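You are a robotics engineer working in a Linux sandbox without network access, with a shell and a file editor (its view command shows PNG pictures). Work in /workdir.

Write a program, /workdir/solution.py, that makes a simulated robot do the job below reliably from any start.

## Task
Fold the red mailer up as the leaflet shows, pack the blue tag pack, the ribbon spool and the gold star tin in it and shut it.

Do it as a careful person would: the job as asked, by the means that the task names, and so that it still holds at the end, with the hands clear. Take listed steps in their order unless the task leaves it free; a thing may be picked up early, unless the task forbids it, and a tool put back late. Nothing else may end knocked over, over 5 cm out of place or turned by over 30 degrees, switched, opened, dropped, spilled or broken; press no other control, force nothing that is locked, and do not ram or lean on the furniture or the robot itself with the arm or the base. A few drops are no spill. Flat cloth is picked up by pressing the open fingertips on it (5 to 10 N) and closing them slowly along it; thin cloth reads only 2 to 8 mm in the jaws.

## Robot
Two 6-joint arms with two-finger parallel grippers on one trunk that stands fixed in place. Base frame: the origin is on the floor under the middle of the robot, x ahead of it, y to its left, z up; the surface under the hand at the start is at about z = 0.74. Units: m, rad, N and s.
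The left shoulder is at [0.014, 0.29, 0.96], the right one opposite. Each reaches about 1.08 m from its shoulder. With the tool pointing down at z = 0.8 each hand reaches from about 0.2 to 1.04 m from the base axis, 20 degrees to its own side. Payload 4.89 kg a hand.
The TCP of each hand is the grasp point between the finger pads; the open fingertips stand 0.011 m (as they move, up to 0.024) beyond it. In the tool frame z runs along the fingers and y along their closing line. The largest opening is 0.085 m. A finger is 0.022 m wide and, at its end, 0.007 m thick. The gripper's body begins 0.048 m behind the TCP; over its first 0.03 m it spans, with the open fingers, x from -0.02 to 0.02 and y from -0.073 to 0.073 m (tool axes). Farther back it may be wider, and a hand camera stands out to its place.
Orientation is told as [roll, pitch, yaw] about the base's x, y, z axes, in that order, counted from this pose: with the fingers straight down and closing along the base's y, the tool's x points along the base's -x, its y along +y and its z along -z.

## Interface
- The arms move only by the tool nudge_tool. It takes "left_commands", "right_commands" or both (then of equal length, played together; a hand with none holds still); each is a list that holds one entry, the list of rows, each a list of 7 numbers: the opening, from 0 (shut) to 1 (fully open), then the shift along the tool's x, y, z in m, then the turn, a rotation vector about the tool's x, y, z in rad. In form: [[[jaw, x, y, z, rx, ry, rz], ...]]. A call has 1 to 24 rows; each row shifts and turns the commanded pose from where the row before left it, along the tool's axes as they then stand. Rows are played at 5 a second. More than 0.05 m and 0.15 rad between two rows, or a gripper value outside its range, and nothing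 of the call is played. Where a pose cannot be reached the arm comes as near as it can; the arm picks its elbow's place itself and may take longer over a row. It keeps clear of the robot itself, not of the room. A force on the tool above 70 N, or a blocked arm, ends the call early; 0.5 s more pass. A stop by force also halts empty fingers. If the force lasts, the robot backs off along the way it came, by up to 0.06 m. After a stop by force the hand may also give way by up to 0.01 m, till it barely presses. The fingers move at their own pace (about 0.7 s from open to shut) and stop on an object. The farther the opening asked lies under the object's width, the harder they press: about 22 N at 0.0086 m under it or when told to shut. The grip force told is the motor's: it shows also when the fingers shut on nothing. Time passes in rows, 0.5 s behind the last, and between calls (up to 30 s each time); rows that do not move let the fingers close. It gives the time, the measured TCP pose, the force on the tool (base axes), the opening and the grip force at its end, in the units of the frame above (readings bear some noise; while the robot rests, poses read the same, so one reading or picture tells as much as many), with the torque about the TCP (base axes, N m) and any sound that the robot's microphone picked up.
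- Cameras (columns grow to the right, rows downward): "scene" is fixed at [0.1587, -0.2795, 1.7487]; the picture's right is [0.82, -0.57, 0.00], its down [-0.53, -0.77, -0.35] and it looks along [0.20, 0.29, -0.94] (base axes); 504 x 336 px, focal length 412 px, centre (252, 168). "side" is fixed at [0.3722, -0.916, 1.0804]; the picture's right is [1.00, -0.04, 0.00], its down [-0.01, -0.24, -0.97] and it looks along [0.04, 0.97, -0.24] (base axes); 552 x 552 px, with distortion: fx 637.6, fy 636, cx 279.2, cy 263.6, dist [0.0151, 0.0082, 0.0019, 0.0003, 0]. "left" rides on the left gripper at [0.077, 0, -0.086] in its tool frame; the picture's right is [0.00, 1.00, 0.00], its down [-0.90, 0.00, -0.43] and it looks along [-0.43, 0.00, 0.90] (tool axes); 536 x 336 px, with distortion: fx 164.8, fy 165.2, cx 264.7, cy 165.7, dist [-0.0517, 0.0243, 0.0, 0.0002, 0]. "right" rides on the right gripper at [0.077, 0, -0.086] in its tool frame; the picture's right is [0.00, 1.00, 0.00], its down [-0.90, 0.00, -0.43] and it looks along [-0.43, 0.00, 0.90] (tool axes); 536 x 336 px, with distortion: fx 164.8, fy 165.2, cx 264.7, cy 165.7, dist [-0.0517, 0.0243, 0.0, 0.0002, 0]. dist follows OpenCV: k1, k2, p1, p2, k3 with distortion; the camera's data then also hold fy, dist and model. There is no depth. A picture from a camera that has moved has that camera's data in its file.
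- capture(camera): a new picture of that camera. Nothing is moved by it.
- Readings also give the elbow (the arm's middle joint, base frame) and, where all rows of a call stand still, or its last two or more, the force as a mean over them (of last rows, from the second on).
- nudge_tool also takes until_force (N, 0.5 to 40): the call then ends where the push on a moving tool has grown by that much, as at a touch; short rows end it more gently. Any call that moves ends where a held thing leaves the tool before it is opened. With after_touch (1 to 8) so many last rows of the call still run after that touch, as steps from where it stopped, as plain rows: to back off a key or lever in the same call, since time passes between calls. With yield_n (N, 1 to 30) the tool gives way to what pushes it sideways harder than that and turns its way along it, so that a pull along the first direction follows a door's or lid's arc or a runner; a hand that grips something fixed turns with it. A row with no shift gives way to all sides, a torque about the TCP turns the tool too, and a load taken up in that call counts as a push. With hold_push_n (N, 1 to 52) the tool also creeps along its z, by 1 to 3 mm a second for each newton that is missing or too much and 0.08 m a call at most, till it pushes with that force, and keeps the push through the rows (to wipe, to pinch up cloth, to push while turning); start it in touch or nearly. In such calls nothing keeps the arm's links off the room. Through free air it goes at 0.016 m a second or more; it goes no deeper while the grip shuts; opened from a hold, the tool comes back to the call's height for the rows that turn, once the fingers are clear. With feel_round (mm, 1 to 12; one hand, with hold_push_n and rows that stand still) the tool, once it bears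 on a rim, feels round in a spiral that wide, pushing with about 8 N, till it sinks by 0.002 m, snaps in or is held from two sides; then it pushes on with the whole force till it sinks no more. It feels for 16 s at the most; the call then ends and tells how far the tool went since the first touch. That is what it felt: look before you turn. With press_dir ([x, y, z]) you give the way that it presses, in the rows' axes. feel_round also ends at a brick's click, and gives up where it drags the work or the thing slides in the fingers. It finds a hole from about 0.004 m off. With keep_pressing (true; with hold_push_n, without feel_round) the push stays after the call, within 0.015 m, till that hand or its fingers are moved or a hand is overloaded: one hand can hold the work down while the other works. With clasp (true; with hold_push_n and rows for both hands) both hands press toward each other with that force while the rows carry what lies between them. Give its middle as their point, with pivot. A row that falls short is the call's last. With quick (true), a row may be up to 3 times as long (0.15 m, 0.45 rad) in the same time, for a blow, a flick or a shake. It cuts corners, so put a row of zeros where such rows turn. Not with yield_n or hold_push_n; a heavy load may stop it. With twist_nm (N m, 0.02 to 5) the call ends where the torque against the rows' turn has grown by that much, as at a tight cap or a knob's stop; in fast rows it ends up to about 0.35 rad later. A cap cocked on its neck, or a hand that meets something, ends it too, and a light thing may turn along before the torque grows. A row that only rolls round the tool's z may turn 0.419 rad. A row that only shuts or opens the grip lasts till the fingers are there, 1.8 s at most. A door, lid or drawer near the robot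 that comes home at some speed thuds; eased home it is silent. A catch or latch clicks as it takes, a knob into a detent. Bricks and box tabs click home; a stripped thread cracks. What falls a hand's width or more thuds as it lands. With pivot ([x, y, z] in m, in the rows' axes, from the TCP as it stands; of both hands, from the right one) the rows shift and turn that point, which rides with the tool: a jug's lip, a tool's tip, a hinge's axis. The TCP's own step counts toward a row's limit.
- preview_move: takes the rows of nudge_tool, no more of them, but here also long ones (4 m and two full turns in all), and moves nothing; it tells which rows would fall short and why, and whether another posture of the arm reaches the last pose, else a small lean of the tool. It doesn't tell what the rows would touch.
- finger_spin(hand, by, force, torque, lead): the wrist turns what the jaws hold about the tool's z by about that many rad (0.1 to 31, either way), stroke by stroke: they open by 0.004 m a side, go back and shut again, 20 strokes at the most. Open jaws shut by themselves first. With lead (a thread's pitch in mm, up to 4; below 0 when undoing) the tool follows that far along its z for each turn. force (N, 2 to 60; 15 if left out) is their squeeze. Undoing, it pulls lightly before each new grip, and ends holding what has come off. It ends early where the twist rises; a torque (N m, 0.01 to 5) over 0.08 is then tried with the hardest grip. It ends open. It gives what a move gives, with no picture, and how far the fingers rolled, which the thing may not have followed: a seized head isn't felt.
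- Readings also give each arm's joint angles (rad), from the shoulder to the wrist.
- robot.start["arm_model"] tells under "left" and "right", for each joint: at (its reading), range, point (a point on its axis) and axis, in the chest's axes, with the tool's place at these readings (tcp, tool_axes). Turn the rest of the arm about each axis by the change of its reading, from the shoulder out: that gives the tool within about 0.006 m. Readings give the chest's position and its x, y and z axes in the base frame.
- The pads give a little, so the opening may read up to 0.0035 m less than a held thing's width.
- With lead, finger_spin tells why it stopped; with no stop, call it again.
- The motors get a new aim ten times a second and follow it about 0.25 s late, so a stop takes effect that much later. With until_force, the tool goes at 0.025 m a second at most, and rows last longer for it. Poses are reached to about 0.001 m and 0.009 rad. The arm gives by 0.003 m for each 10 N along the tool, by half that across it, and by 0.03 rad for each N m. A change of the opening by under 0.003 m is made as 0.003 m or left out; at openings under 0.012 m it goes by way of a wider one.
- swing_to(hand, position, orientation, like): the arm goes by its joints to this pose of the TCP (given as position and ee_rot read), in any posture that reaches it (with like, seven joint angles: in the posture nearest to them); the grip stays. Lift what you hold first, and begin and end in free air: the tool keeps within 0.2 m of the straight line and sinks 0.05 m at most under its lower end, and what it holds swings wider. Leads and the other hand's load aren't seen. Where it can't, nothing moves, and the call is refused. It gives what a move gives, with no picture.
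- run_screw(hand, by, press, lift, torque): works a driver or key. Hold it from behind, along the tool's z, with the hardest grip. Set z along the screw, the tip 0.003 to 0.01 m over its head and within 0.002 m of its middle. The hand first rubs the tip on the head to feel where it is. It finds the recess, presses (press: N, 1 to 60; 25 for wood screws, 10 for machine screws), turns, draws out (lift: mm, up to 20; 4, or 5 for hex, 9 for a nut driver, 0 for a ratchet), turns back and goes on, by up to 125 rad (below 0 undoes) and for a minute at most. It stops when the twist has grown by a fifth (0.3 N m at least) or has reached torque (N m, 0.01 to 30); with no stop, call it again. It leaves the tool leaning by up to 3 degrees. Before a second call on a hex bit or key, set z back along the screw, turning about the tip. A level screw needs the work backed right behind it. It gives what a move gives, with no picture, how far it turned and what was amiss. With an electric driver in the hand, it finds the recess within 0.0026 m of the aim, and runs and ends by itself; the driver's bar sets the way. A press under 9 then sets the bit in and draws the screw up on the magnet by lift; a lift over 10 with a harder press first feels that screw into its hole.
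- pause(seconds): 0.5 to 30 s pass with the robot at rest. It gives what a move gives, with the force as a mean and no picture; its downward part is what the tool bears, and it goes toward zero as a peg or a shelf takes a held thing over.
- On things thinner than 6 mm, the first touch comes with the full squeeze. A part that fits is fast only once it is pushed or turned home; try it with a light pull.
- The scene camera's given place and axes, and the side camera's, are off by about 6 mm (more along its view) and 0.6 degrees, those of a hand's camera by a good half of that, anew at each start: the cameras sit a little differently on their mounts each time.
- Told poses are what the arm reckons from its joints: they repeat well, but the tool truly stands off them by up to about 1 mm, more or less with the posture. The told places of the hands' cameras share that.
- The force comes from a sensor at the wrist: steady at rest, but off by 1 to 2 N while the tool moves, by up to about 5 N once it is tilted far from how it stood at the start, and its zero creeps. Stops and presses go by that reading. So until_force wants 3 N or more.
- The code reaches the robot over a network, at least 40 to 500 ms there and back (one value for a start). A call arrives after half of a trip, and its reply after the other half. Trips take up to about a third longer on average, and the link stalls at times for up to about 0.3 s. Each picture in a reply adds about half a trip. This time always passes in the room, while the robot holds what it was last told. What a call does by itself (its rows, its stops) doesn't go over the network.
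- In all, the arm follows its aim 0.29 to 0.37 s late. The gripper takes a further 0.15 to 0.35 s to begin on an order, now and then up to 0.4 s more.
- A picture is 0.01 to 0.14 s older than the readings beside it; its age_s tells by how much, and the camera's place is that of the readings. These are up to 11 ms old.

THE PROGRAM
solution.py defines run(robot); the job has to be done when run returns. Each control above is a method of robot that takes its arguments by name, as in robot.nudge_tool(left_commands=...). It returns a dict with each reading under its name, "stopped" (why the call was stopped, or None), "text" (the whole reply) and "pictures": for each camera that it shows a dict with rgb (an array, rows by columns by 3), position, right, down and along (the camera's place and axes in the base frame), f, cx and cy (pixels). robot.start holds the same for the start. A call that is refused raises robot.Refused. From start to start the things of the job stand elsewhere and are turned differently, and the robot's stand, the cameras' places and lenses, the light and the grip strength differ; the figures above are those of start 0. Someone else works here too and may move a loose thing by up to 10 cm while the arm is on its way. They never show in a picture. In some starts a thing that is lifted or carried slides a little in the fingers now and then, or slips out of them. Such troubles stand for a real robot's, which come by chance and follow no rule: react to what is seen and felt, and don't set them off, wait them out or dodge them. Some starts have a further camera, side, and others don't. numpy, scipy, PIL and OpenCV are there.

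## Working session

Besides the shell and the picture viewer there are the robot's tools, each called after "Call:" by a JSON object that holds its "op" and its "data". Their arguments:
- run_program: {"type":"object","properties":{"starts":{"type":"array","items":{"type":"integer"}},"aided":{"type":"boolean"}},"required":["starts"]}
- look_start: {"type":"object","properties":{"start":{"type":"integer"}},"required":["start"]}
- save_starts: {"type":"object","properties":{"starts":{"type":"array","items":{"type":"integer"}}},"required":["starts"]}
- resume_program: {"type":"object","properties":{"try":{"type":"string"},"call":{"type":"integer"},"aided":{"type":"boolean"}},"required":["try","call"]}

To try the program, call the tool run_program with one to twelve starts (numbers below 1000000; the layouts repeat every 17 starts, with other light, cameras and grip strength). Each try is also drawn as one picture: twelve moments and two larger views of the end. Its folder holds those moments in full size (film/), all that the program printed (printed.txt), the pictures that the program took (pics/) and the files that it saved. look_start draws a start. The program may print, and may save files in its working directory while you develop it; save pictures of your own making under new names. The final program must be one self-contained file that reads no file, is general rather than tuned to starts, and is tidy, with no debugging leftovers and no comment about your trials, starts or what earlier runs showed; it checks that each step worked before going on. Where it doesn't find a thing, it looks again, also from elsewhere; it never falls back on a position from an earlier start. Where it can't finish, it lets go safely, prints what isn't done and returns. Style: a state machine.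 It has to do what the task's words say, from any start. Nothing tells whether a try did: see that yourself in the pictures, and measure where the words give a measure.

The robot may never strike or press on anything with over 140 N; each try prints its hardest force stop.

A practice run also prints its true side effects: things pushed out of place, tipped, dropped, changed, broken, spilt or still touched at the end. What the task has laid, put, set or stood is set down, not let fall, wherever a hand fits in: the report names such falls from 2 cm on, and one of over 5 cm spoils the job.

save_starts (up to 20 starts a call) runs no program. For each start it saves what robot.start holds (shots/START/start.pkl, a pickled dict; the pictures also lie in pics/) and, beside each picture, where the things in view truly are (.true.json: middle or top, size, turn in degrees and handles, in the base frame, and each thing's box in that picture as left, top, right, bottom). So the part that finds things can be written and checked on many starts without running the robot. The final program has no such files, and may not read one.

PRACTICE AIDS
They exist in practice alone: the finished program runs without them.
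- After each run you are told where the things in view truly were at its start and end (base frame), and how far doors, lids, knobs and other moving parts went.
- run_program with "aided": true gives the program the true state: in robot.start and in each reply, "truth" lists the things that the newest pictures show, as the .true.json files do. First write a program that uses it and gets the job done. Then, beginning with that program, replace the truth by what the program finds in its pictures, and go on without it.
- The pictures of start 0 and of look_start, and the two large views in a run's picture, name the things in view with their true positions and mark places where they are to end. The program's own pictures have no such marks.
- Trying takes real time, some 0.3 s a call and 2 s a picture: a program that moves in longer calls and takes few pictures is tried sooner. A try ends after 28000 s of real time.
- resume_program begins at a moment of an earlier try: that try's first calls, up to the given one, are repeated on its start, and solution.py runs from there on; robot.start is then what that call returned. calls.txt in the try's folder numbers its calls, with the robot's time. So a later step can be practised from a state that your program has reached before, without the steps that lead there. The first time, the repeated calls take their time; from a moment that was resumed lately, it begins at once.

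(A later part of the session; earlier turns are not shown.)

View /workdir/runs/073_start356/film.png

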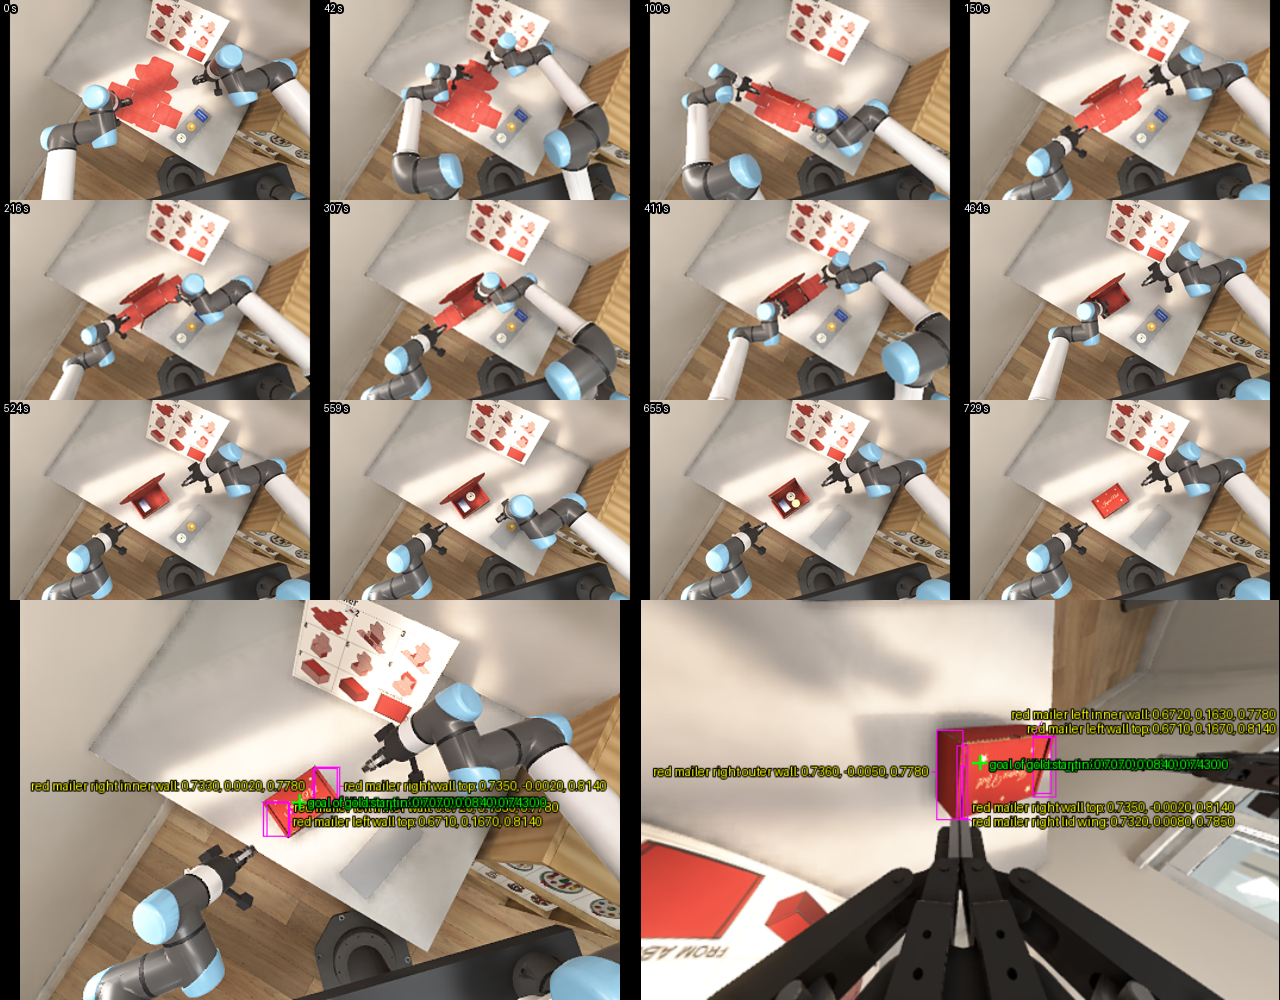

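View /workdir/runs/073_start373/film.png

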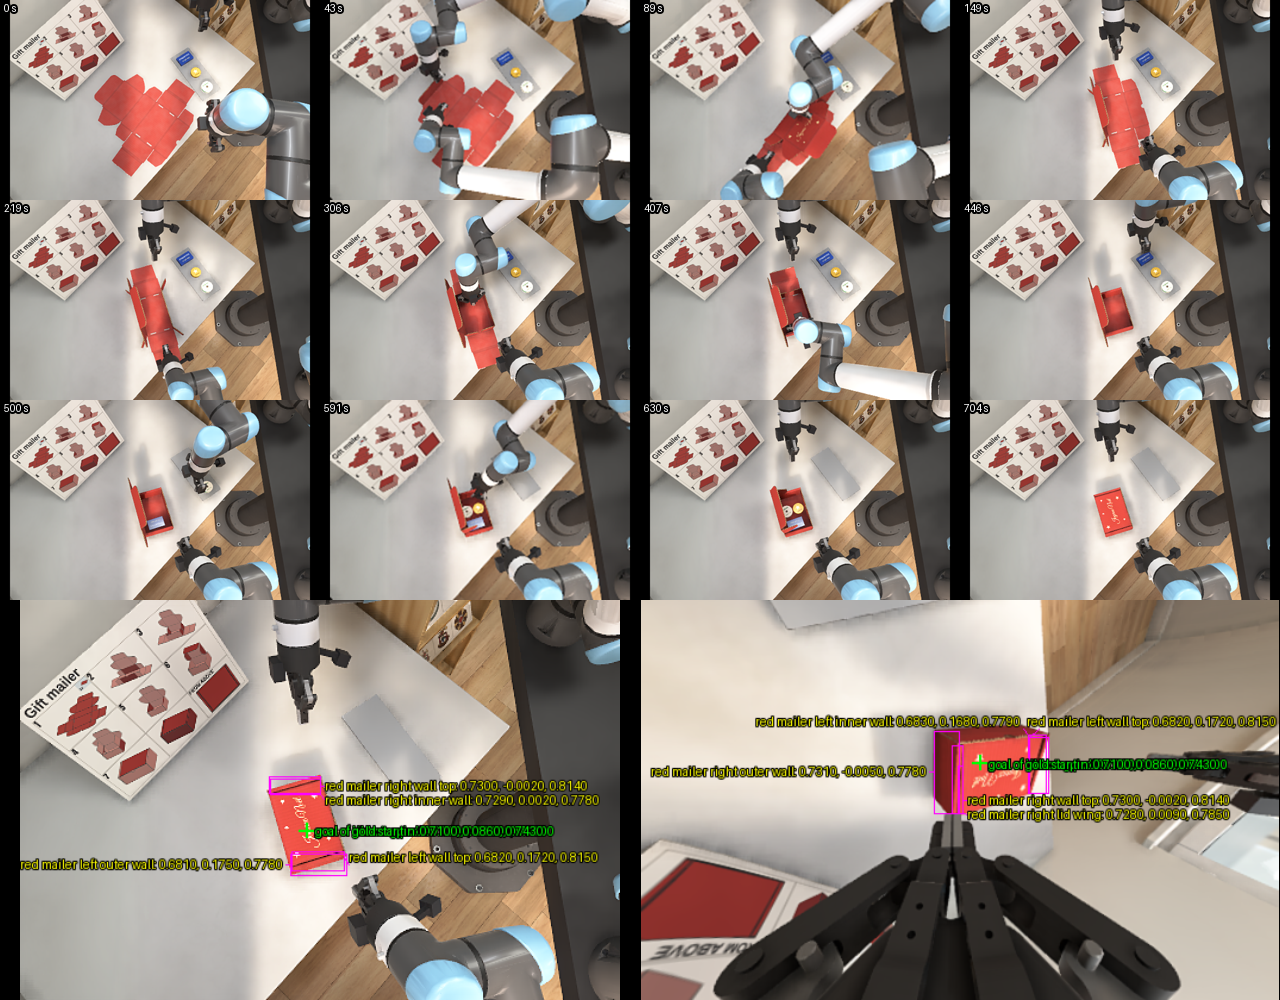

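Call:
{"op": "run_program", "data": {"starts": [348,349,350,351,352,353,354,355]}}

```text
start 348: the program ran to its end; ended at 723 s after 343 calls; force stops 0; side effects: none; picture: runs/074_start348/film.png
truly, at the start (base frame, m): red mailer middle [0.459, 0.168, 0.741], turned -73.0 degrees; blue tag pack middle [0.6, -0.246, 0.756], turned -91.0 degrees; red mailer inside top [0.463, 0.169, 0.743], turned -73.0 degrees; ribbon spool middle [0.42, -0.244, 0.756], turned -91.0 degrees; gold star tin middle [0.51, -0.245, 0.756], turned -91.0 degrees; red mailer lid middle [0.645, 0.225, 0.741], turned to -0.0 degrees (shut 90.0, open 0.0); red mailer left lid wing middle [0.613, 0.329, 0.741], turned to 0.0 degrees (shut 90.0, open 0.0); red mailer tuck flap middle [0.734, 0.252, 0.741], turned to -0.0 degrees (shut 90.0, open 0.0); red mailer back wall middle [0.553, 0.196, 0.741], turned to -0.0 degrees (shut 90.0, open 0.0); goods board middle [0.51, -0.245, 0.744], turned -91.0 degrees; red mailer left back ear middle [0.517, 0.308, 0.741], turned to 0.0 degrees (shut 90.0, open 0.0); red mailer right lid wing middle [0.677, 0.12, 0.741], turned to 0.0 degrees (shut 90.0, open 0.0); red mailer right back ear middle [0.586, 0.084, 0.741], turned to 0.0 degrees (shut 90.0, open 0.0); red mailer left outer wall middle [0.421, 0.292, 0.741], turned to 0.0 degrees (shut 90.0, open 0.0); red mailer left wall top middle [0.409, 0.33, 0.741], turned to 0.0 degrees (shut 90.0, open 0.0); red mailer right outer wall middle [0.497, 0.043, 0.741], turned to 0.0 degrees (shut 90.0, open 0.0)
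truly, at the end (base frame, m): red mailer middle [0.625, 0.135, 0.741], turned -87.0 degrees; blue tag pack middle [0.629, 0.183, 0.751], turned -176.0 degrees; red mailer inside top [0.629, 0.135, 0.743], turned -87.0 degrees; ribbon spool middle [0.657, 0.119, 0.751], turned -91.0 degrees; gold star tin middle [0.601, 0.116, 0.751], turned -91.0 degrees; red mailer right wall top middle [0.63, 0.045, 0.814], turned to 92.1 degrees (shut 90.0, open 0.0); red mailer left wall top middle [0.621, 0.225, 0.814], turned to 92.5 degrees (shut 90.0, open 0.0); red mailer right front ear middle [0.596, 0.044, 0.777], turned to 89.5 degrees (shut 90.0, open 0.0); red mailer left front ear middle [0.587, 0.224, 0.777], turned to 89.5 degrees (shut 90.0, open 0.0); red mailer right outer wall middle [0.63, 0.042, 0.778], turned to 89.6 degrees (shut 90.0, open 0.0); red mailer left outer wall middle [0.621, 0.229, 0.778], turned to 89.6 degrees (shut 90.0, open 0.0); red mailer right lid wing middle [0.63, 0.057, 0.785], turned to 96.9 degrees (shut 90.0, open 0.0); red mailer left lid wing middle [0.623, 0.214, 0.785], turned to 96.9 degrees (shut 90.0, open 0.0); red mailer right inner wall middle [0.629, 0.049, 0.778], turned to 87.4 degrees (shut 90.0, open 0.0); red mailer left inner wall middle [0.621, 0.221, 0.778], turned to 86.9 degrees (shut 90.0, open 0.0); red mailer right back ear middle [0.663, 0.047, 0.776], turned to 89.6 degrees (shut 90.0, open 0.0)
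truly, parts that move: red mailer lid turns from 90 (shut) to 0 (open) degrees: -0 at the start, -3.3 to 91.2 on the way, 91.2 at the end; red mailer left lid wing turns from 90 (shut) to 0 (open) degrees: 0 at the start, 0 to 165.5 on the way, 96.9 at the end; red mailer tuck flap turns from 90 (shut) to 0 (open) degrees: -0 at the start, -6 to 112.7 on the way, 88.5 at the end; red mailer back wall turns from 90 (shut) to 0 (open) degrees: -0 at the start, -0 to 161.6 on the way, 91 at the end; red mailer left back ear turns from 90 (shut) to 0 (open) degrees: 0 at the start, -75.3 to 151.7 on the way, 89.6 at the end; red mailer right lid wing turns from 90 (shut) to 0 (open) degrees: 0 at the start, 0 to 166.1 on the way, 96.9 at the end; red mailer right back ear turns from 90 (shut) to 0 (open) degrees: 0 at the start, -75.3 to 151.7 on the way, 89.6 at the end; red mailer left outer wall turns from 90 (shut) to 0 (open) degrees: 0 at the start, 0 to 90.4 on the way, 89.6 at the end
search
survey
raise lid
set wall back wall
raise front
set wall front wall
fold ears right
fold ears left
raise side left
roll side left
raise side right
roll side right
pack blue tag pack
make room
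make room
pack ribbon spool
pack gold star tin
fold wing left
fold wing right
bend flap
shut lid
inspect
The mailer is folded, packed and shut.

start 349: the program ran to its end; ended at 800 s after 342 calls; force stops 0; side effects: none; picture: runs/074_start349/film.png
truly, at the start (base frame, m): red mailer middle [0.441, 0.099, 0.741], turned -81.0 degrees; blue tag pack middle [0.577, -0.21, 0.756], turned -80.0 degrees; red mailer inside top [0.445, 0.1, 0.743], turned -81.0 degrees; ribbon spool middle [0.399, -0.24, 0.756], turned -80.0 degrees; gold star tin middle [0.488, -0.225, 0.756], turned -80.0 degrees; red mailer left lid wing middle [0.616, 0.239, 0.741], turned to 0.0 degrees (shut 90.0, open 0.0); red mailer lid middle [0.633, 0.131, 0.741], turned to -0.0 degrees (shut 90.0, open 0.0); red mailer tuck flap middle [0.725, 0.146, 0.741], turned to -0.0 degrees (shut 90.0, open 0.0); mailer leaflet middle [0.92, 0.192, 0.873], turned -97.0 degrees; red mailer left back ear middle [0.518, 0.231, 0.741], turned to 0.0 degrees (shut 90.0, open 0.0); goods board middle [0.488, -0.225, 0.744], turned -80.0 degrees; red mailer back wall middle [0.538, 0.115, 0.741], turned to -0.0 degrees (shut 90.0, open 0.0); red mailer right lid wing middle [0.651, 0.023, 0.741], turned to 0.0 degrees (shut 90.0, open 0.0); red mailer right back ear middle [0.556, -0.001, 0.741], turned to 0.0 degrees (shut 90.0, open 0.0); red mailer left outer wall middle [0.42, 0.227, 0.741], turned to 0.0 degrees (shut 90.0, open 0.0); red mailer right inner wall middle [0.475, -0.107, 0.741], turned to 0.0 degrees (shut 90.0, open 0.0)
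truly, at the end (base frame, m): red mailer middle [0.621, 0.153, 0.741], turned -102.0 degrees; blue tag pack middle [0.634, 0.2, 0.751], turned -11.0 degrees; red mailer inside top [0.625, 0.153, 0.743], turned -102.0 degrees; ribbon spool middle [0.647, 0.13, 0.751], turned -79.0 degrees; gold star tin middle [0.594, 0.142, 0.751], turned -78.0 degrees; red mailer left wall top middle [0.641, 0.242, 0.814], turned to 92.6 degrees (shut 90.0, open 0.0); red mailer right wall top middle [0.602, 0.065, 0.814], turned to 92.1 degrees (shut 90.0, open 0.0); red mailer left front ear middle [0.607, 0.249, 0.777], turned to 89.5 degrees (shut 90.0, open 0.0); red mailer right front ear middle [0.569, 0.073, 0.777], turned to 89.6 degrees (shut 90.0, open 0.0); red mailer left outer wall middle [0.642, 0.245, 0.778], turned to 89.6 degrees (shut 90.0, open 0.0); red mailer right outer wall middle [0.601, 0.062, 0.778], turned to 89.6 degrees (shut 90.0, open 0.0); red mailer right lid wing middle [0.606, 0.076, 0.785], turned to 96.9 degrees (shut 90.0, open 0.0); red mailer left lid wing middle [0.639, 0.23, 0.785], turned to 97.8 degrees (shut 90.0, open 0.0); red mailer left inner wall middle [0.64, 0.238, 0.778], turned to 86.8 degrees (shut 90.0, open 0.0); red mailer right inner wall middle [0.603, 0.069, 0.778], turned to 87.3 degrees (shut 90.0, open 0.0); red mailer left back ear middle [0.673, 0.234, 0.776], turned to 89.6 degrees (shut 90.0, open 0.0)
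truly, parts that move: red mailer left lid wing turns from 90 (shut) to 0 (open) degrees: 0 at the start, 0 to 167.1 on the way, 97.8 at the end; red mailer lid turns from 90 (shut) to 0 (open) degrees: -0 at the start, -3.2 to 91.2 on the way, 91.2 at the end; red mailer tuck flap turns from 90 (shut) to 0 (open) degrees: -0 at the start, -6.6 to 110.6 on the way, 88.5 at the end; red mailer left back ear turns from 90 (shut) to 0 (open) degrees: 0 at the start, -74.8 to 151.8 on the way, 89.6 at the end; red mailer back wall turns from 90 (shut) to 0 (open) degrees: -0 at the start, -0 to 161.4 on the way, 91 at the end; red mailer right lid wing turns from 90 (shut) to 0 (open) degrees: 0 at the start, 0 to 165.9 on the way, 96.9 at the end; red mailer right back ear turns from 90 (shut) to 0 (open) degrees: 0 at the start, -74.8 to 152.6 on the way, 89.6 at the end; red mailer left outer wall turns from 90 (shut) to 0 (open) degrees: 0 at the start, 0 to 90.4 on the way, 89.6 at the end
search
survey
raise lid
set wall back wall
raise front
set wall front wall
fold ears right
fold ears left
raise side left
roll side left
raise side right
roll side right
pack blue tag pack
make room
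make room
pack ribbon spool
pack gold star tin
fold wing left
fold wing right
bend flap
shut lid
inspect
The mailer is folded, packed and shut.

start 350: the program ran to its end; ended at 636 s after 347 calls; force stops 0; side effects: none; picture: runs/074_start350/film.png
truly, at the start (base frame, m): red mailer middle [0.367, 0.063, 0.741], turned -120.0 degrees; blue tag pack middle [0.516, -0.263, 0.756], turned -76.0 degrees; red mailer inside top [0.371, 0.061, 0.743], turned -120.0 degrees; ribbon spool middle [0.341, -0.306, 0.756], turned -76.0 degrees; gold star tin middle [0.429, -0.285, 0.756], turned -76.0 degrees; red mailer left lid wing middle [0.59, 0.062, 0.741], turned to 0.0 degrees (shut 90.0, open 0.0); red mailer tuck flap middle [0.617, -0.079, 0.741], turned to -0.0 degrees (shut 90.0, open 0.0); red mailer lid middle [0.536, -0.033, 0.741], turned to -0.0 degrees (shut 90.0, open 0.0); mailer leaflet middle [0.88, -0.006, 0.873], turned -89.0 degrees; red mailer left back ear middle [0.509, 0.118, 0.741], turned to 0.0 degrees (shut 90.0, open 0.0); red mailer back wall middle [0.452, 0.015, 0.741], turned to -0.0 degrees (shut 90.0, open 0.0); red mailer right lid wing middle [0.482, -0.128, 0.741], turned to 0.0 degrees (shut 90.0, open 0.0); red mailer left outer wall middle [0.431, 0.176, 0.741], turned to 0.0 degrees (shut 90.0, open 0.0); red mailer left wall top middle [0.451, 0.211, 0.741], turned to 0.0 degrees (shut 90.0, open 0.0); red mailer left inner wall middle [0.47, 0.245, 0.741], turned to 0.0 degrees (shut 90.0, open 0.0); red mailer right back ear middle [0.393, -0.087, 0.741], turned to 0.0 degrees (shut 90.0, open 0.0)
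truly, at the end (base frame, m): red mailer middle [0.597, 0.083, 0.741], turned -94.0 degrees; blue tag pack middle [0.604, 0.13, 0.751], turned -1.0 degrees; red mailer inside top [0.601, 0.082, 0.743], turned -94.0 degrees; ribbon spool middle [0.624, 0.062, 0.751], turned -16.0 degrees; gold star tin middle [0.569, 0.066, 0.751], turned -77.0 degrees; red mailer right wall top middle [0.591, -0.007, 0.814], turned to 91.8 degrees (shut 90.0, open 0.0); red mailer left wall top middle [0.602, 0.173, 0.814], turned to 92.7 degrees (shut 90.0, open 0.0); red mailer right front ear middle [0.557, -0.005, 0.777], turned to 89.5 degrees (shut 90.0, open 0.0); red mailer left front ear middle [0.568, 0.175, 0.777], turned to 89.5 degrees (shut 90.0, open 0.0); red mailer right outer wall middle [0.591, -0.011, 0.778], turned to 89.6 degrees (shut 90.0, open 0.0); red mailer right lid wing middle [0.593, 0.003, 0.785], turned to 94.4 degrees (shut 90.0, open 0.0); red mailer left outer wall middle [0.603, 0.176, 0.778], turned to 89.6 degrees (shut 90.0, open 0.0); red mailer left lid wing middle [0.603, 0.161, 0.785], turned to 96.8 degrees (shut 90.0, open 0.0); red mailer right inner wall middle [0.591, -0.004, 0.778], turned to 87.6 degrees (shut 90.0, open 0.0); red mailer left inner wall middle [0.602, 0.169, 0.778], turned to 86.7 degrees (shut 90.0, open 0.0); red mailer right back ear middle [0.624, -0.009, 0.776], turned to 89.6 degrees (shut 90.0, open 0.0)
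truly, parts that move: red mailer left lid wing turns from 90 (shut) to 0 (open) degrees: 0 at the start, 0 to 166.4 on the way, 96.8 at the end; red mailer tuck flap turns from 90 (shut) to 0 (open) degrees: -0 at the start, -7.2 to 109.5 on the way, 88.5 at the end; red mailer lid turns from 90 (shut) to 0 (open) degrees: -0 at the start, -3.8 to 91.2 on the way, 91.2 at the end; red mailer left back ear turns from 90 (shut) to 0 (open) degrees: 0 at the start, -75.3 to 152.3 on the way, 89.6 at the end; red mailer back wall turns from 90 (shut) to 0 (open) degrees: -0 at the start, -0 to 161.6 on the way, 91 at the end; red mailer right lid wing turns from 90 (shut) to 0 (open) degrees: 0 at the start, 0 to 163.5 on the way, 94.4 at the end; red mailer left outer wall turns from 90 (shut) to 0 (open) degrees: 0 at the start, 0 to 90.4 on the way, 89.6 at the end; red mailer left wall top turns from 90 (shut) to 0 (open) degrees: 0 at the start, -4 to 94.9 on the way, 92.7 at the end
search
survey
raise lid
set wall back wall
raise front
set wall front wall
fold ears right
fold ears left
raise side left
roll side left
raise side right
roll side right
pack blue tag pack
make room
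make room
pack ribbon spool
pack gold star tin
fold wing left
fold wing right
bend flap
shut lid
inspect
The mailer is folded, packed and shut.

start 351: the program ran to its end; ended at 659 s after 345 calls; force stops 0; side effects: none; picture: runs/074_start351/film.png
truly, at the start (base frame, m): red mailer middle [0.406, 0.103, 0.741], turned -85.0 degrees; blue tag pack middle [0.548, -0.285, 0.756], turned -87.0 degrees; red mailer inside top [0.41, 0.104, 0.743], turned -85.0 degrees; ribbon spool middle [0.368, -0.293, 0.756], turned -87.0 degrees; gold star tin middle [0.458, -0.289, 0.756], turned -87.0 degrees; goods board middle [0.458, -0.289, 0.744], turned -87.0 degrees; red mailer back wall middle [0.504, 0.111, 0.741], turned to -0.0 degrees (shut 90.0, open 0.0); red mailer lid middle [0.6, 0.119, 0.741], turned to -0.0 degrees (shut 90.0, open 0.0); red mailer right inner wall middle [0.424, -0.105, 0.741], turned to 0.0 degrees (shut 90.0, open 0.0); red mailer right lid wing middle [0.609, 0.01, 0.741], turned to 0.0 degrees (shut 90.0, open 0.0); red mailer right back ear middle [0.512, -0.006, 0.741], turned to 0.0 degrees (shut 90.0, open 0.0); red mailer left lid wing middle [0.591, 0.228, 0.741], turned to 0.0 degrees (shut 90.0, open 0.0); red mailer left back ear middle [0.493, 0.228, 0.741], turned to 0.0 degrees (shut 90.0, open 0.0); red mailer tuck flap middle [0.693, 0.127, 0.741], turned to -0.0 degrees (shut 90.0, open 0.0); red mailer right wall top middle [0.42, -0.066, 0.741], turned to 0.0 degrees (shut 90.0, open 0.0); red mailer right outer wall middle [0.417, -0.026, 0.741], turned to 0.0 degrees (shut 90.0, open 0.0)
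truly, at the end (base frame, m): red mailer middle [0.611, 0.094, 0.741], turned -88.0 degrees; blue tag pack middle [0.617, 0.142, 0.751], turned 4.0 degrees; red mailer inside top [0.615, 0.094, 0.743], turned -88.0 degrees; ribbon spool middle [0.64, 0.078, 0.751], turned -57.0 degrees; gold star tin middle [0.587, 0.075, 0.751], turned -87.0 degrees; red mailer left wall top middle [0.609, 0.184, 0.814], turned to 91.9 degrees (shut 90.0, open 0.0); red mailer right wall top middle [0.614, 0.004, 0.814], turned to 91.8 degrees (shut 90.0, open 0.0); red mailer left front ear middle [0.574, 0.183, 0.777], turned to 89.5 degrees (shut 90.0, open 0.0); red mailer right front ear middle [0.58, 0.003, 0.777], turned to 89.5 degrees (shut 90.0, open 0.0); red mailer left outer wall middle [0.609, 0.187, 0.778], turned to 89.6 degrees (shut 90.0, open 0.0); red mailer right outer wall middle [0.614, 0.001, 0.778], turned to 89.6 degrees (shut 90.0, open 0.0); red mailer left lid wing middle [0.61, 0.173, 0.785], turned to 97.2 degrees (shut 90.0, open 0.0); red mailer right lid wing middle [0.615, 0.016, 0.785], turned to 97.7 degrees (shut 90.0, open 0.0); red mailer left inner wall middle [0.609, 0.18, 0.778], turned to 87.5 degrees (shut 90.0, open 0.0); red mailer right inner wall middle [0.614, 0.008, 0.778], turned to 87.6 degrees (shut 90.0, open 0.0); red mailer left back ear middle [0.642, 0.185, 0.776], turned to 89.6 degrees (shut 90.0, open 0.0)
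truly, parts that move: red mailer back wall turns from 90 (shut) to 0 (open) degrees: -0 at the start, -0 to 161.5 on the way, 91 at the end; red mailer lid turns from 90 (shut) to 0 (open) degrees: -0 at the start, -3.4 to 91.2 on the way, 91.2 at the end; red mailer right inner wall turns from 90 (shut) to 0 (open) degrees: 0 at the start, 0 to 130.9 on the way, 87.6 at the end; red mailer right lid wing turns from 90 (shut) to 0 (open) degrees: 0 at the start, 0 to 167.7 on the way, 97.7 at the end; red mailer right back ear turns from 90 (shut) to 0 (open) degrees: 0 at the start, -74.9 to 153.3 on the way, 89.6 at the end; red mailer left lid wing turns from 90 (shut) to 0 (open) degrees: 0 at the start, 0 to 166.5 on the way, 97.2 at the end; red mailer left back ear turns from 90 (shut) to 0 (open) degrees: 0 at the start, -74.9 to 153.3 on the way, 89.6 at the end; red mailer tuck flap turns from 90 (shut) to 0 (open) degrees: -0 at the start, -6.6 to 112.6 on the way, 88.5 at the end
search
survey
raise lid
set wall back wall
raise front
set wall front wall
fold ears right
fold ears left
raise side left
roll side left
raise side right
roll side right
pack blue tag pack
make room
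make room
pack ribbon spool
pack gold star tin
fold wing left
fold wing right
bend flap
shut lid
inspect
The mailer is folded, packed and shut.

start 352: the program ran to its end; ended at 794 s after 346 calls; force stops 0; side effects: none; picture: runs/074_start352/film.png
truly, at the start (base frame, m): red mailer middle [0.319, 0.172, 0.741], turned -79.0 degrees; blue tag pack middle [0.492, -0.225, 0.756], turned -92.0 degrees; red mailer inside top [0.322, 0.173, 0.743], turned -79.0 degrees; ribbon spool middle [0.312, -0.219, 0.756], turned -92.0 degrees; gold star tin middle [0.402, -0.222, 0.756], turned -92.0 degrees; red mailer tuck flap middle [0.6, 0.228, 0.741], turned to -0.0 degrees (shut 90.0, open 0.0); goods board middle [0.402, -0.222, 0.744], turned -92.0 degrees; red mailer lid middle [0.509, 0.21, 0.741], turned to 0.0 degrees (shut 90.0, open 0.0); mailer leaflet middle [0.853, 0.051, 0.873], turned -88.0 degrees; red mailer right lid wing middle [0.531, 0.103, 0.741], turned to 0.0 degrees (shut 90.0, open 0.0); red mailer left lid wing middle [0.488, 0.318, 0.741], turned to 0.0 degrees (shut 90.0, open 0.0); red mailer back wall middle [0.415, 0.191, 0.741], turned to -0.0 degrees (shut 90.0, open 0.0); red mailer right back ear middle [0.436, 0.076, 0.741], turned to 0.0 degrees (shut 90.0, open 0.0); red mailer left back ear middle [0.39, 0.307, 0.741], turned to 0.0 degrees (shut 90.0, open 0.0); red mailer right inner wall middle [0.359, -0.033, 0.741], turned to 0.0 degrees (shut 90.0, open 0.0)
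truly, at the end (base frame, m): red mailer middle [0.551, 0.147, 0.741], turned -78.0 degrees; blue tag pack middle [0.545, 0.194, 0.751], turned -166.0 degrees; red mailer inside top [0.555, 0.148, 0.743], turned -78.0 degrees; ribbon spool middle [0.583, 0.136, 0.751], turned -32.0 degrees; gold star tin middle [0.531, 0.124, 0.751], turned -91.0 degrees; red mailer right wall top middle [0.57, 0.059, 0.814], turned to 91.9 degrees (shut 90.0, open 0.0); red mailer left wall top middle [0.533, 0.235, 0.814], turned to 92.4 degrees (shut 90.0, open 0.0); red mailer right front ear middle [0.537, 0.052, 0.777], turned to 89.5 degrees (shut 90.0, open 0.0); red mailer left front ear middle [0.499, 0.228, 0.777], turned to 89.5 degrees (shut 90.0, open 0.0); red mailer right outer wall middle [0.571, 0.055, 0.778], turned to 89.6 degrees (shut 90.0, open 0.0); red mailer right lid wing middle [0.569, 0.07, 0.785], turned to 96.3 degrees (shut 90.0, open 0.0); red mailer left outer wall middle [0.532, 0.238, 0.778], turned to 89.6 degrees (shut 90.0, open 0.0); red mailer left lid wing middle [0.536, 0.226, 0.785], turned to 94.1 degrees (shut 90.0, open 0.0); red mailer right inner wall middle [0.569, 0.062, 0.778], turned to 87.6 degrees (shut 90.0, open 0.0); red mailer left inner wall middle [0.533, 0.231, 0.778], turned to 87.0 degrees (shut 90.0, open 0.0); red mailer right back ear middle [0.602, 0.066, 0.776], turned to 89.6 degrees (shut 90.0, open 0.0)
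truly, parts that move: red mailer tuck flap turns from 90 (shut) to 0 (open) degrees: -0 at the start, -7.1 to 111.3 on the way, 88.5 at the end; red mailer lid turns from 90 (shut) to 0 (open) degrees: 0 at the start, -3.5 to 91.2 on the way, 91.2 at the end; red mailer right lid wing turns from 90 (shut) to 0 (open) degrees: 0 at the start, 0 to 165.8 on the way, 96.3 at the end; red mailer left lid wing turns from 90 (shut) to 0 (open) degrees: 0 at the start, 0 to 163.8 on the way, 94.1 at the end; red mailer back wall turns from 90 (shut) to 0 (open) degrees: -0 at the start, -0 to 161.5 on the way, 91 at the end; red mailer right back ear turns from 90 (shut) to 0 (open) degrees: 0 at the start, -75.2 to 151.8 on the way, 89.6 at the end; red mailer left back ear turns from 90 (shut) to 0 (open) degrees: 0 at the start, -75.2 to 152.3 on the way, 89.6 at the end; red mailer right inner wall turns from 90 (shut) to 0 (open) degrees: 0 at the start, 0 to 129 on the way, 87.6 at the end
search
survey
raise lid
set wall back wall
raise front
set wall front wall
fold ears right
fold ears left
raise side left
roll side left
raise side right
roll side right
pack blue tag pack
make room
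make room
pack ribbon spool
pack gold star tin
fold wing left
fold wing right
bend flap
shut lid
inspect
The mailer is folded, packed and shut.

start 353: the program ran to its end; ended at 644 s after 343 calls; force stops 0; side effects: none; picture: runs/074_start353/film.png
truly, at the start (base frame, m): red mailer middle [0.453, 0.184, 0.741], turned -89.0 degrees; blue tag pack middle [0.457, -0.286, 0.756], turned 179.0 degrees; red mailer inside top [0.457, 0.184, 0.743], turned -89.0 degrees; ribbon spool middle [0.458, -0.106, 0.757], turned 179.0 degrees; gold star tin middle [0.458, -0.196, 0.756], turned 179.0 degrees; red mailer back wall middle [0.551, 0.185, 0.741], turned to -0.0 degrees (shut 90.0, open 0.0); red mailer right back ear middle [0.551, 0.068, 0.741], turned to 0.0 degrees (shut 90.0, open 0.0); red mailer lid middle [0.647, 0.186, 0.741], turned to 0.0 degrees (shut 90.0, open 0.0); red mailer left back ear middle [0.548, 0.303, 0.741], turned to 0.0 degrees (shut 90.0, open 0.0); red mailer right outer wall middle [0.454, 0.054, 0.742], turned to 0.0 degrees (shut 90.0, open 0.0); red mailer right lid wing middle [0.649, 0.077, 0.741], turned to 0.0 degrees (shut 90.0, open 0.0); red mailer left outer wall middle [0.451, 0.314, 0.741], turned to 0.0 degrees (shut 90.0, open 0.0); red mailer left lid wing middle [0.646, 0.296, 0.741], turned to 0.0 degrees (shut 90.0, open 0.0); red mailer front wall middle [0.355, 0.183, 0.741], turned to 0.0 degrees (shut 90.0, open 0.0); red mailer right wall top middle [0.455, 0.014, 0.742], turned to -0.0 degrees (shut 90.0, open 0.0); goods board middle [0.458, -0.196, 0.744], turned 179.0 degrees
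truly, at the end (base frame, m): red mailer middle [0.663, 0.228, 0.741], turned -106.0 degrees; blue tag pack middle [0.68, 0.273, 0.751], turned 164.0 degrees; red mailer inside top [0.667, 0.227, 0.743], turned -106.0 degrees; ribbon spool middle [0.686, 0.203, 0.751], turned 178.0 degrees; gold star tin middle [0.634, 0.219, 0.751], turned 179.0 degrees; red mailer right wall top middle [0.638, 0.142, 0.814], turned to 91.9 degrees (shut 90.0, open 0.0); red mailer left wall top middle [0.688, 0.315, 0.815], turned to 90.3 degrees (shut 90.0, open 0.0); red mailer right front ear middle [0.606, 0.151, 0.777], turned to 89.5 degrees (shut 90.0, open 0.0); red mailer left front ear middle [0.655, 0.324, 0.777], turned to 89.5 degrees (shut 90.0, open 0.0); red mailer right outer wall middle [0.637, 0.138, 0.778], turned to 89.6 degrees (shut 90.0, open 0.0); red mailer left outer wall middle [0.689, 0.318, 0.778], turned to 89.6 degrees (shut 90.0, open 0.0); red mailer left lid wing middle [0.686, 0.304, 0.785], turned to 96.1 degrees (shut 90.0, open 0.0); red mailer right lid wing middle [0.643, 0.153, 0.785], turned to 99.0 degrees (shut 90.0, open 0.0); red mailer right inner wall middle [0.639, 0.145, 0.778], turned to 87.5 degrees (shut 90.0, open 0.0); red mailer left inner wall middle [0.687, 0.311, 0.779], turned to 89.1 degrees (shut 90.0, open 0.0); red mailer right back ear middle [0.67, 0.133, 0.776], turned to 89.6 degrees (shut 90.0, open 0.0)
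truly, parts that move: red mailer back wall turns from 90 (shut) to 0 (open) degrees: -0 at the start, -0 to 161.5 on the way, 91 at the end; red mailer right back ear turns from 90 (shut) to 0 (open) degrees: 0 at the start, -74.8 to 152 on the way, 89.6 at the end; red mailer lid turns from 90 (shut) to 0 (open) degrees: 0 at the start, -3.4 to 91.2 on the way, 91.2 at the end; red mailer left back ear turns from 90 (shut) to 0 (open) degrees: 0 at the start, -74.8 to 151.3 on the way, 89.6 at the end; red mailer right outer wall turns from 90 (shut) to 0 (open) degrees: 0 at the start, -0.8 to 90.4 on the way, 89.6 at the end; red mailer right lid wing turns from 90 (shut) to 0 (open) degrees: 0 at the start, 0 to 168.5 on the way, 99 at the end; red mailer left outer wall turns from 90 (shut) to 0 (open) degrees: 0 at the start, 0 to 90.4 on the way, 89.6 at the end; red mailer left lid wing turns from 90 (shut) to 0 (open) degrees: 0 at the start, 0 to 166.6 on the way, 96.1 at the end
search
survey
raise lid
set wall back wall
raise front
set wall front wall
fold ears right
fold ears left
raise side left
roll side left
raise side right
roll side right
pack blue tag pack
make room
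make room
pack ribbon spool
pack gold star tin
fold wing left
fold wing right
bend flap
shut lid
inspect
The mailer is folded, packed and shut.

start 354: the program ran to its end; ended at 638 s after 344 calls; force stops 0; side effects: none; picture: runs/074_start354/film.png
truly, at the start (base frame, m): red mailer middle [0.447, 0.252, 0.741], turned -84.0 degrees; blue tag pack middle [0.574, -0.131, 0.756], turned -86.0 degrees; red mailer inside top [0.451, 0.253, 0.743], turned -84.0 degrees; ribbon spool middle [0.394, -0.143, 0.756], turned -86.0 degrees; gold star tin middle [0.484, -0.137, 0.756], turned -86.0 degrees; goods board middle [0.484, -0.137, 0.744], turned -86.0 degrees; red mailer lid middle [0.641, 0.272, 0.741], turned to -0.0 degrees (shut 90.0, open 0.0); red mailer back wall middle [0.545, 0.262, 0.741], turned to -0.0 degrees (shut 90.0, open 0.0); red mailer left lid wing middle [0.63, 0.381, 0.741], turned to 0.0 degrees (shut 90.0, open 0.0); red mailer tuck flap middle [0.733, 0.281, 0.741], turned to -0.0 degrees (shut 90.0, open 0.0); red mailer left back ear middle [0.531, 0.379, 0.741], turned to 0.0 degrees (shut 90.0, open 0.0); red mailer right lid wing middle [0.652, 0.163, 0.741], turned to 0.0 degrees (shut 90.0, open 0.0); red mailer right inner wall middle [0.468, 0.044, 0.741], turned to 0.0 degrees (shut 90.0, open 0.0); red mailer right back ear middle [0.555, 0.145, 0.741], turned to 0.0 degrees (shut 90.0, open 0.0); red mailer right wall top middle [0.464, 0.083, 0.741], turned to 0.0 degrees (shut 90.0, open 0.0); red mailer left outer wall middle [0.434, 0.382, 0.741], turned to 0.0 degrees (shut 90.0, open 0.0)
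truly, at the end (base frame, m): red mailer middle [0.622, 0.24, 0.741], turned -87.0 degrees; blue tag pack middle [0.624, 0.287, 0.751], turned 4.0 degrees; red mailer inside top [0.626, 0.24, 0.743], turned -87.0 degrees; ribbon spool middle [0.653, 0.222, 0.751], turned -86.0 degrees; gold star tin middle [0.598, 0.22, 0.751], turned -85.0 degrees; red mailer left wall top middle [0.618, 0.33, 0.814], turned to 92.6 degrees (shut 90.0, open 0.0); red mailer right wall top middle [0.626, 0.15, 0.814], turned to 92.1 degrees (shut 90.0, open 0.0); red mailer left front ear middle [0.583, 0.328, 0.777], turned to 89.5 degrees (shut 90.0, open 0.0); red mailer right front ear middle [0.592, 0.148, 0.777], turned to 89.5 degrees (shut 90.0, open 0.0); red mailer left outer wall middle [0.617, 0.333, 0.778], turned to 89.6 degrees (shut 90.0, open 0.0); red mailer right outer wall middle [0.626, 0.147, 0.778], turned to 89.6 degrees (shut 90.0, open 0.0); red mailer left lid wing middle [0.619, 0.319, 0.785], turned to 96.3 degrees (shut 90.0, open 0.0); red mailer right lid wing middle [0.626, 0.161, 0.785], turned to 95.7 degrees (shut 90.0, open 0.0); red mailer left inner wall middle [0.618, 0.326, 0.778], turned to 86.8 degrees (shut 90.0, open 0.0); red mailer right inner wall middle [0.626, 0.154, 0.778], turned to 87.3 degrees (shut 90.0, open 0.0); red mailer left back ear middle [0.651, 0.331, 0.776], turned to 89.6 degrees (shut 90.0, open 0.0)
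truly, parts that move: red mailer lid turns from 90 (shut) to 0 (open) degrees: -0 at the start, -3.4 to 91.2 on the way, 91.2 at the end; red mailer back wall turns from 90 (shut) to 0 (open) degrees: -0 at the start, -0 to 161.5 on the way, 91 at the end; red mailer left lid wing turns from 90 (shut) to 0 (open) degrees: 0 at the start, 0 to 166.1 on the way, 96.3 at the end; red mailer tuck flap turns from 90 (shut) to 0 (open) degrees: -0 at the start, -6.9 to 111.4 on the way, 88.5 at the end; red mailer left back ear turns from 90 (shut) to 0 (open) degrees: 0 at the start, -74.9 to 151.6 on the way, 89.6 at the end; red mailer right lid wing turns from 90 (shut) to 0 (open) degrees: 0 at the start, 0 to 164.9 on the way, 95.7 at the end; red mailer right inner wall turns from 90 (shut) to 0 (open) degrees: 0 at the start, 0 to 129.3 on the way, 87.3 at the end; red mailer right back ear turns from 90 (shut) to 0 (open) degrees: 0 at the start, -74.9 to 151.4 on the way, 89.6 at the end
search
survey
raise lid
set wall back wall
raise front
set wall front wall
fold ears right
fold ears left
raise side left
roll side left
raise side right
roll side right
pack blue tag pack
make room
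make room
pack ribbon spool
pack gold star tin
fold wing left
fold wing right
bend flap
shut lid
inspect
The mailer is folded, packed and shut.

start 355: the program ran to its end; ended at 687 s after 342 calls; force stops 0; side effects: none; picture: runs/074_start355/film.png
truly, at the start (base frame, m): red mailer middle [0.407, 0.256, 0.741], turned -68.0 degrees; blue tag pack middle [0.56, -0.115, 0.756], turned -92.0 degrees; red mailer inside top [0.41, 0.258, 0.743], turned -68.0 degrees; ribbon spool middle [0.38, -0.108, 0.756], turned -92.0 degrees; gold star tin middle [0.47, -0.111, 0.756], turned -92.0 degrees; red mailer tuck flap middle [0.673, 0.363, 0.741], turned to -0.0 degrees (shut 90.0, open 0.0); red mailer left lid wing middle [0.546, 0.43, 0.741], turned to 0.0 degrees (shut 90.0, open 0.0); red mailer lid middle [0.587, 0.329, 0.741], turned to -0.0 degrees (shut 90.0, open 0.0); red mailer left back ear middle [0.453, 0.401, 0.741], turned to 0.0 degrees (shut 90.0, open 0.0); red mailer back wall middle [0.498, 0.293, 0.741], turned to -0.0 degrees (shut 90.0, open 0.0); red mailer right lid wing middle [0.628, 0.227, 0.741], turned to 0.0 degrees (shut 90.0, open 0.0); goods board middle [0.47, -0.111, 0.744], turned -92.0 degrees; mailer leaflet middle [0.932, 0.261, 0.873], turned -80.0 degrees; red mailer right back ear middle [0.54, 0.183, 0.741], turned to 0.0 degrees (shut 90.0, open 0.0); red mailer right inner wall middle [0.485, 0.062, 0.741], turned to 0.0 degrees (shut 90.0, open 0.0); red mailer left outer wall middle [0.358, 0.377, 0.741], turned to 0.0 degrees (shut 90.0, open 0.0)
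truly, at the end (base frame, m): red mailer middle [0.616, 0.249, 0.741], turned -88.0 degrees; blue tag pack middle [0.618, 0.296, 0.751], turned -178.0 degrees; red mailer inside top [0.62, 0.249, 0.743], turned -88.0 degrees; ribbon spool middle [0.646, 0.232, 0.751], turned -93.0 degrees; gold star tin middle [0.593, 0.23, 0.751], turned -93.0 degrees; red mailer right wall top middle [0.618, 0.159, 0.814], turned to 92.1 degrees (shut 90.0, open 0.0); red mailer left wall top middle [0.613, 0.339, 0.814], turned to 92.6 degrees (shut 90.0, open 0.0); red mailer right front ear middle [0.584, 0.158, 0.777], turned to 89.5 degrees (shut 90.0, open 0.0); red mailer left front ear middle [0.579, 0.338, 0.777], turned to 89.5 degrees (shut 90.0, open 0.0); red mailer right outer wall middle [0.618, 0.155, 0.778], turned to 89.6 degrees (shut 90.0, open 0.0); red mailer left outer wall middle [0.613, 0.342, 0.778], turned to 89.6 degrees (shut 90.0, open 0.0); red mailer right lid wing middle [0.619, 0.169, 0.785], turned to 94.9 degrees (shut 90.0, open 0.0); red mailer left lid wing middle [0.614, 0.328, 0.785], turned to 96.5 degrees (shut 90.0, open 0.0); red mailer right inner wall middle [0.618, 0.162, 0.778], turned to 87.4 degrees (shut 90.0, open 0.0); red mailer left inner wall middle [0.613, 0.335, 0.778], turned to 86.8 degrees (shut 90.0, open 0.0); red mailer right back ear middle [0.651, 0.16, 0.776], turned to 89.6 degrees (shut 90.0, open 0.0)
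truly, parts that move: red mailer tuck flap turns from 90 (shut) to 0 (open) degrees: -0 at the start, -7.2 to 107.7 on the way, 88.5 at the end; red mailer left lid wing turns from 90 (shut) to 0 (open) degrees: 0 at the start, 0 to 167.2 on the way, 96.5 at the end; red mailer lid turns from 90 (shut) to 0 (open) degrees: -0 at the start, -3.5 to 91.2 on the way, 91.2 at the end; red mailer left back ear turns from 90 (shut) to 0 (open) degrees: 0 at the start, -75 to 151.3 on the way, 89.6 at the end; red mailer back wall turns from 90 (shut) to 0 (open) degrees: -0 at the start, -0 to 161.5 on the way, 91 at the end; red mailer right lid wing turns from 90 (shut) to 0 (open) degrees: 0 at the start, 0 to 163.2 on the way, 94.9 at the end; red mailer right back ear turns from 90 (shut) to 0 (open) degrees: 0 at the start, -75 to 152.3 on the way, 89.6 at the end; red mailer right inner wall turns from 90 (shut) to 0 (open) degrees: 0 at the start, 0 to 129.2 on the way, 87.4 at the end
search
survey
raise lid
set wall back wall
raise front
set wall front wall
fold ears right
fold ears left
raise side left
roll side left
raise side right
roll side right
pack blue tag pack
make room
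make room
pack ribbon spool
pack gold star tin
fold wing left
fold wing right
bend flap
shut lid
inspect
The mailer is folded, packed and shut.
```

```bash
cd /workdir && md5sum solution.py && md5sum runs/07[34]_*/solution.py | cut -d' ' -f1 | sort | uniq -c && python3 -m py_compile solution.py && echo compiled && echo "-- file access / leftovers:" && grep -nE "open\(|pickle|imread|imwrite|json|truth|RESUME|FAULT|TODO|debug" solution.py; echo "-- comments:"; grep -n "#" solution.py; echo "-- setbacks:"; grep -HiE "setback|Not done|stays there|sweeping" runs/07[34]_*/printed.txt; echo "-- endings:"; tail -qn1 runs/07[34]_*/printed.txt | sort | uniq -c; echo "-- calls:"; head -5 runs/074_start355/calls.txt | cut -c1-200; grep -HiE "thud|blocked|held thing left|above 70|crack" runs/07[34]_*/calls.txt | cut -c1-200 | head -20
```

```text
4b744607d5c805aa512633f16ecd3711  solution.py
     18 4b744607d5c805aa512633f16ecd3711
compiled
-- file access / leftovers:
-- comments:
35:# ------------------------------------------------------------------------------ geometry
74:# ---------------------------------------------------------------------------- the mailer
142:SPRING = 30  # the most that such a fold turns by itself between two looks
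165:# ----------------------------------------------------------------------------- the goods
194:# -------------------------------------------------------------------------------- seeing
549:# -------------------------------------------------------------------------------- moving
715:# --------------------------------------------------------------------------------- paths
842:# ---------------------------------------------------------------------------- basic skills
1046:# --------------------------------------------------------------------- the state machine
-- setbacks:
runs/073_start346/printed.txt:  setback: the edge slipped off the finger
runs/073_start356/printed.txt:  setback: the edge slipped off the finger
-- endings:
     18 The mailer is folded, packed and shut.
-- calls:
1 6.0 s nudge_tool
2 6.2 s capture
3 6.5 s capture
4 10.0 s nudge_tool
5 10.1 s capture
```

View /workdir/runs/074_start353/film.png

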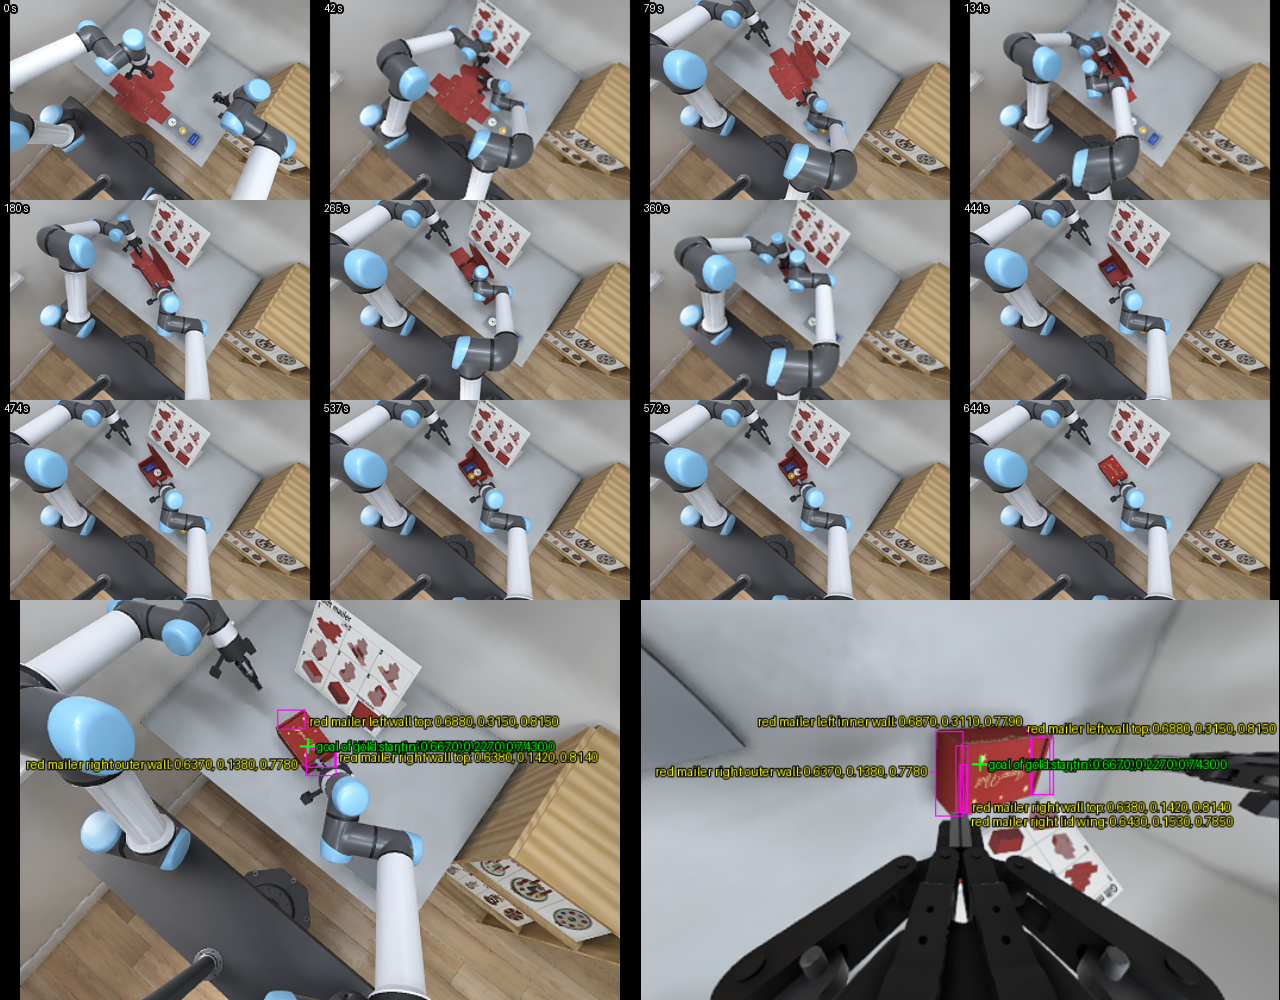

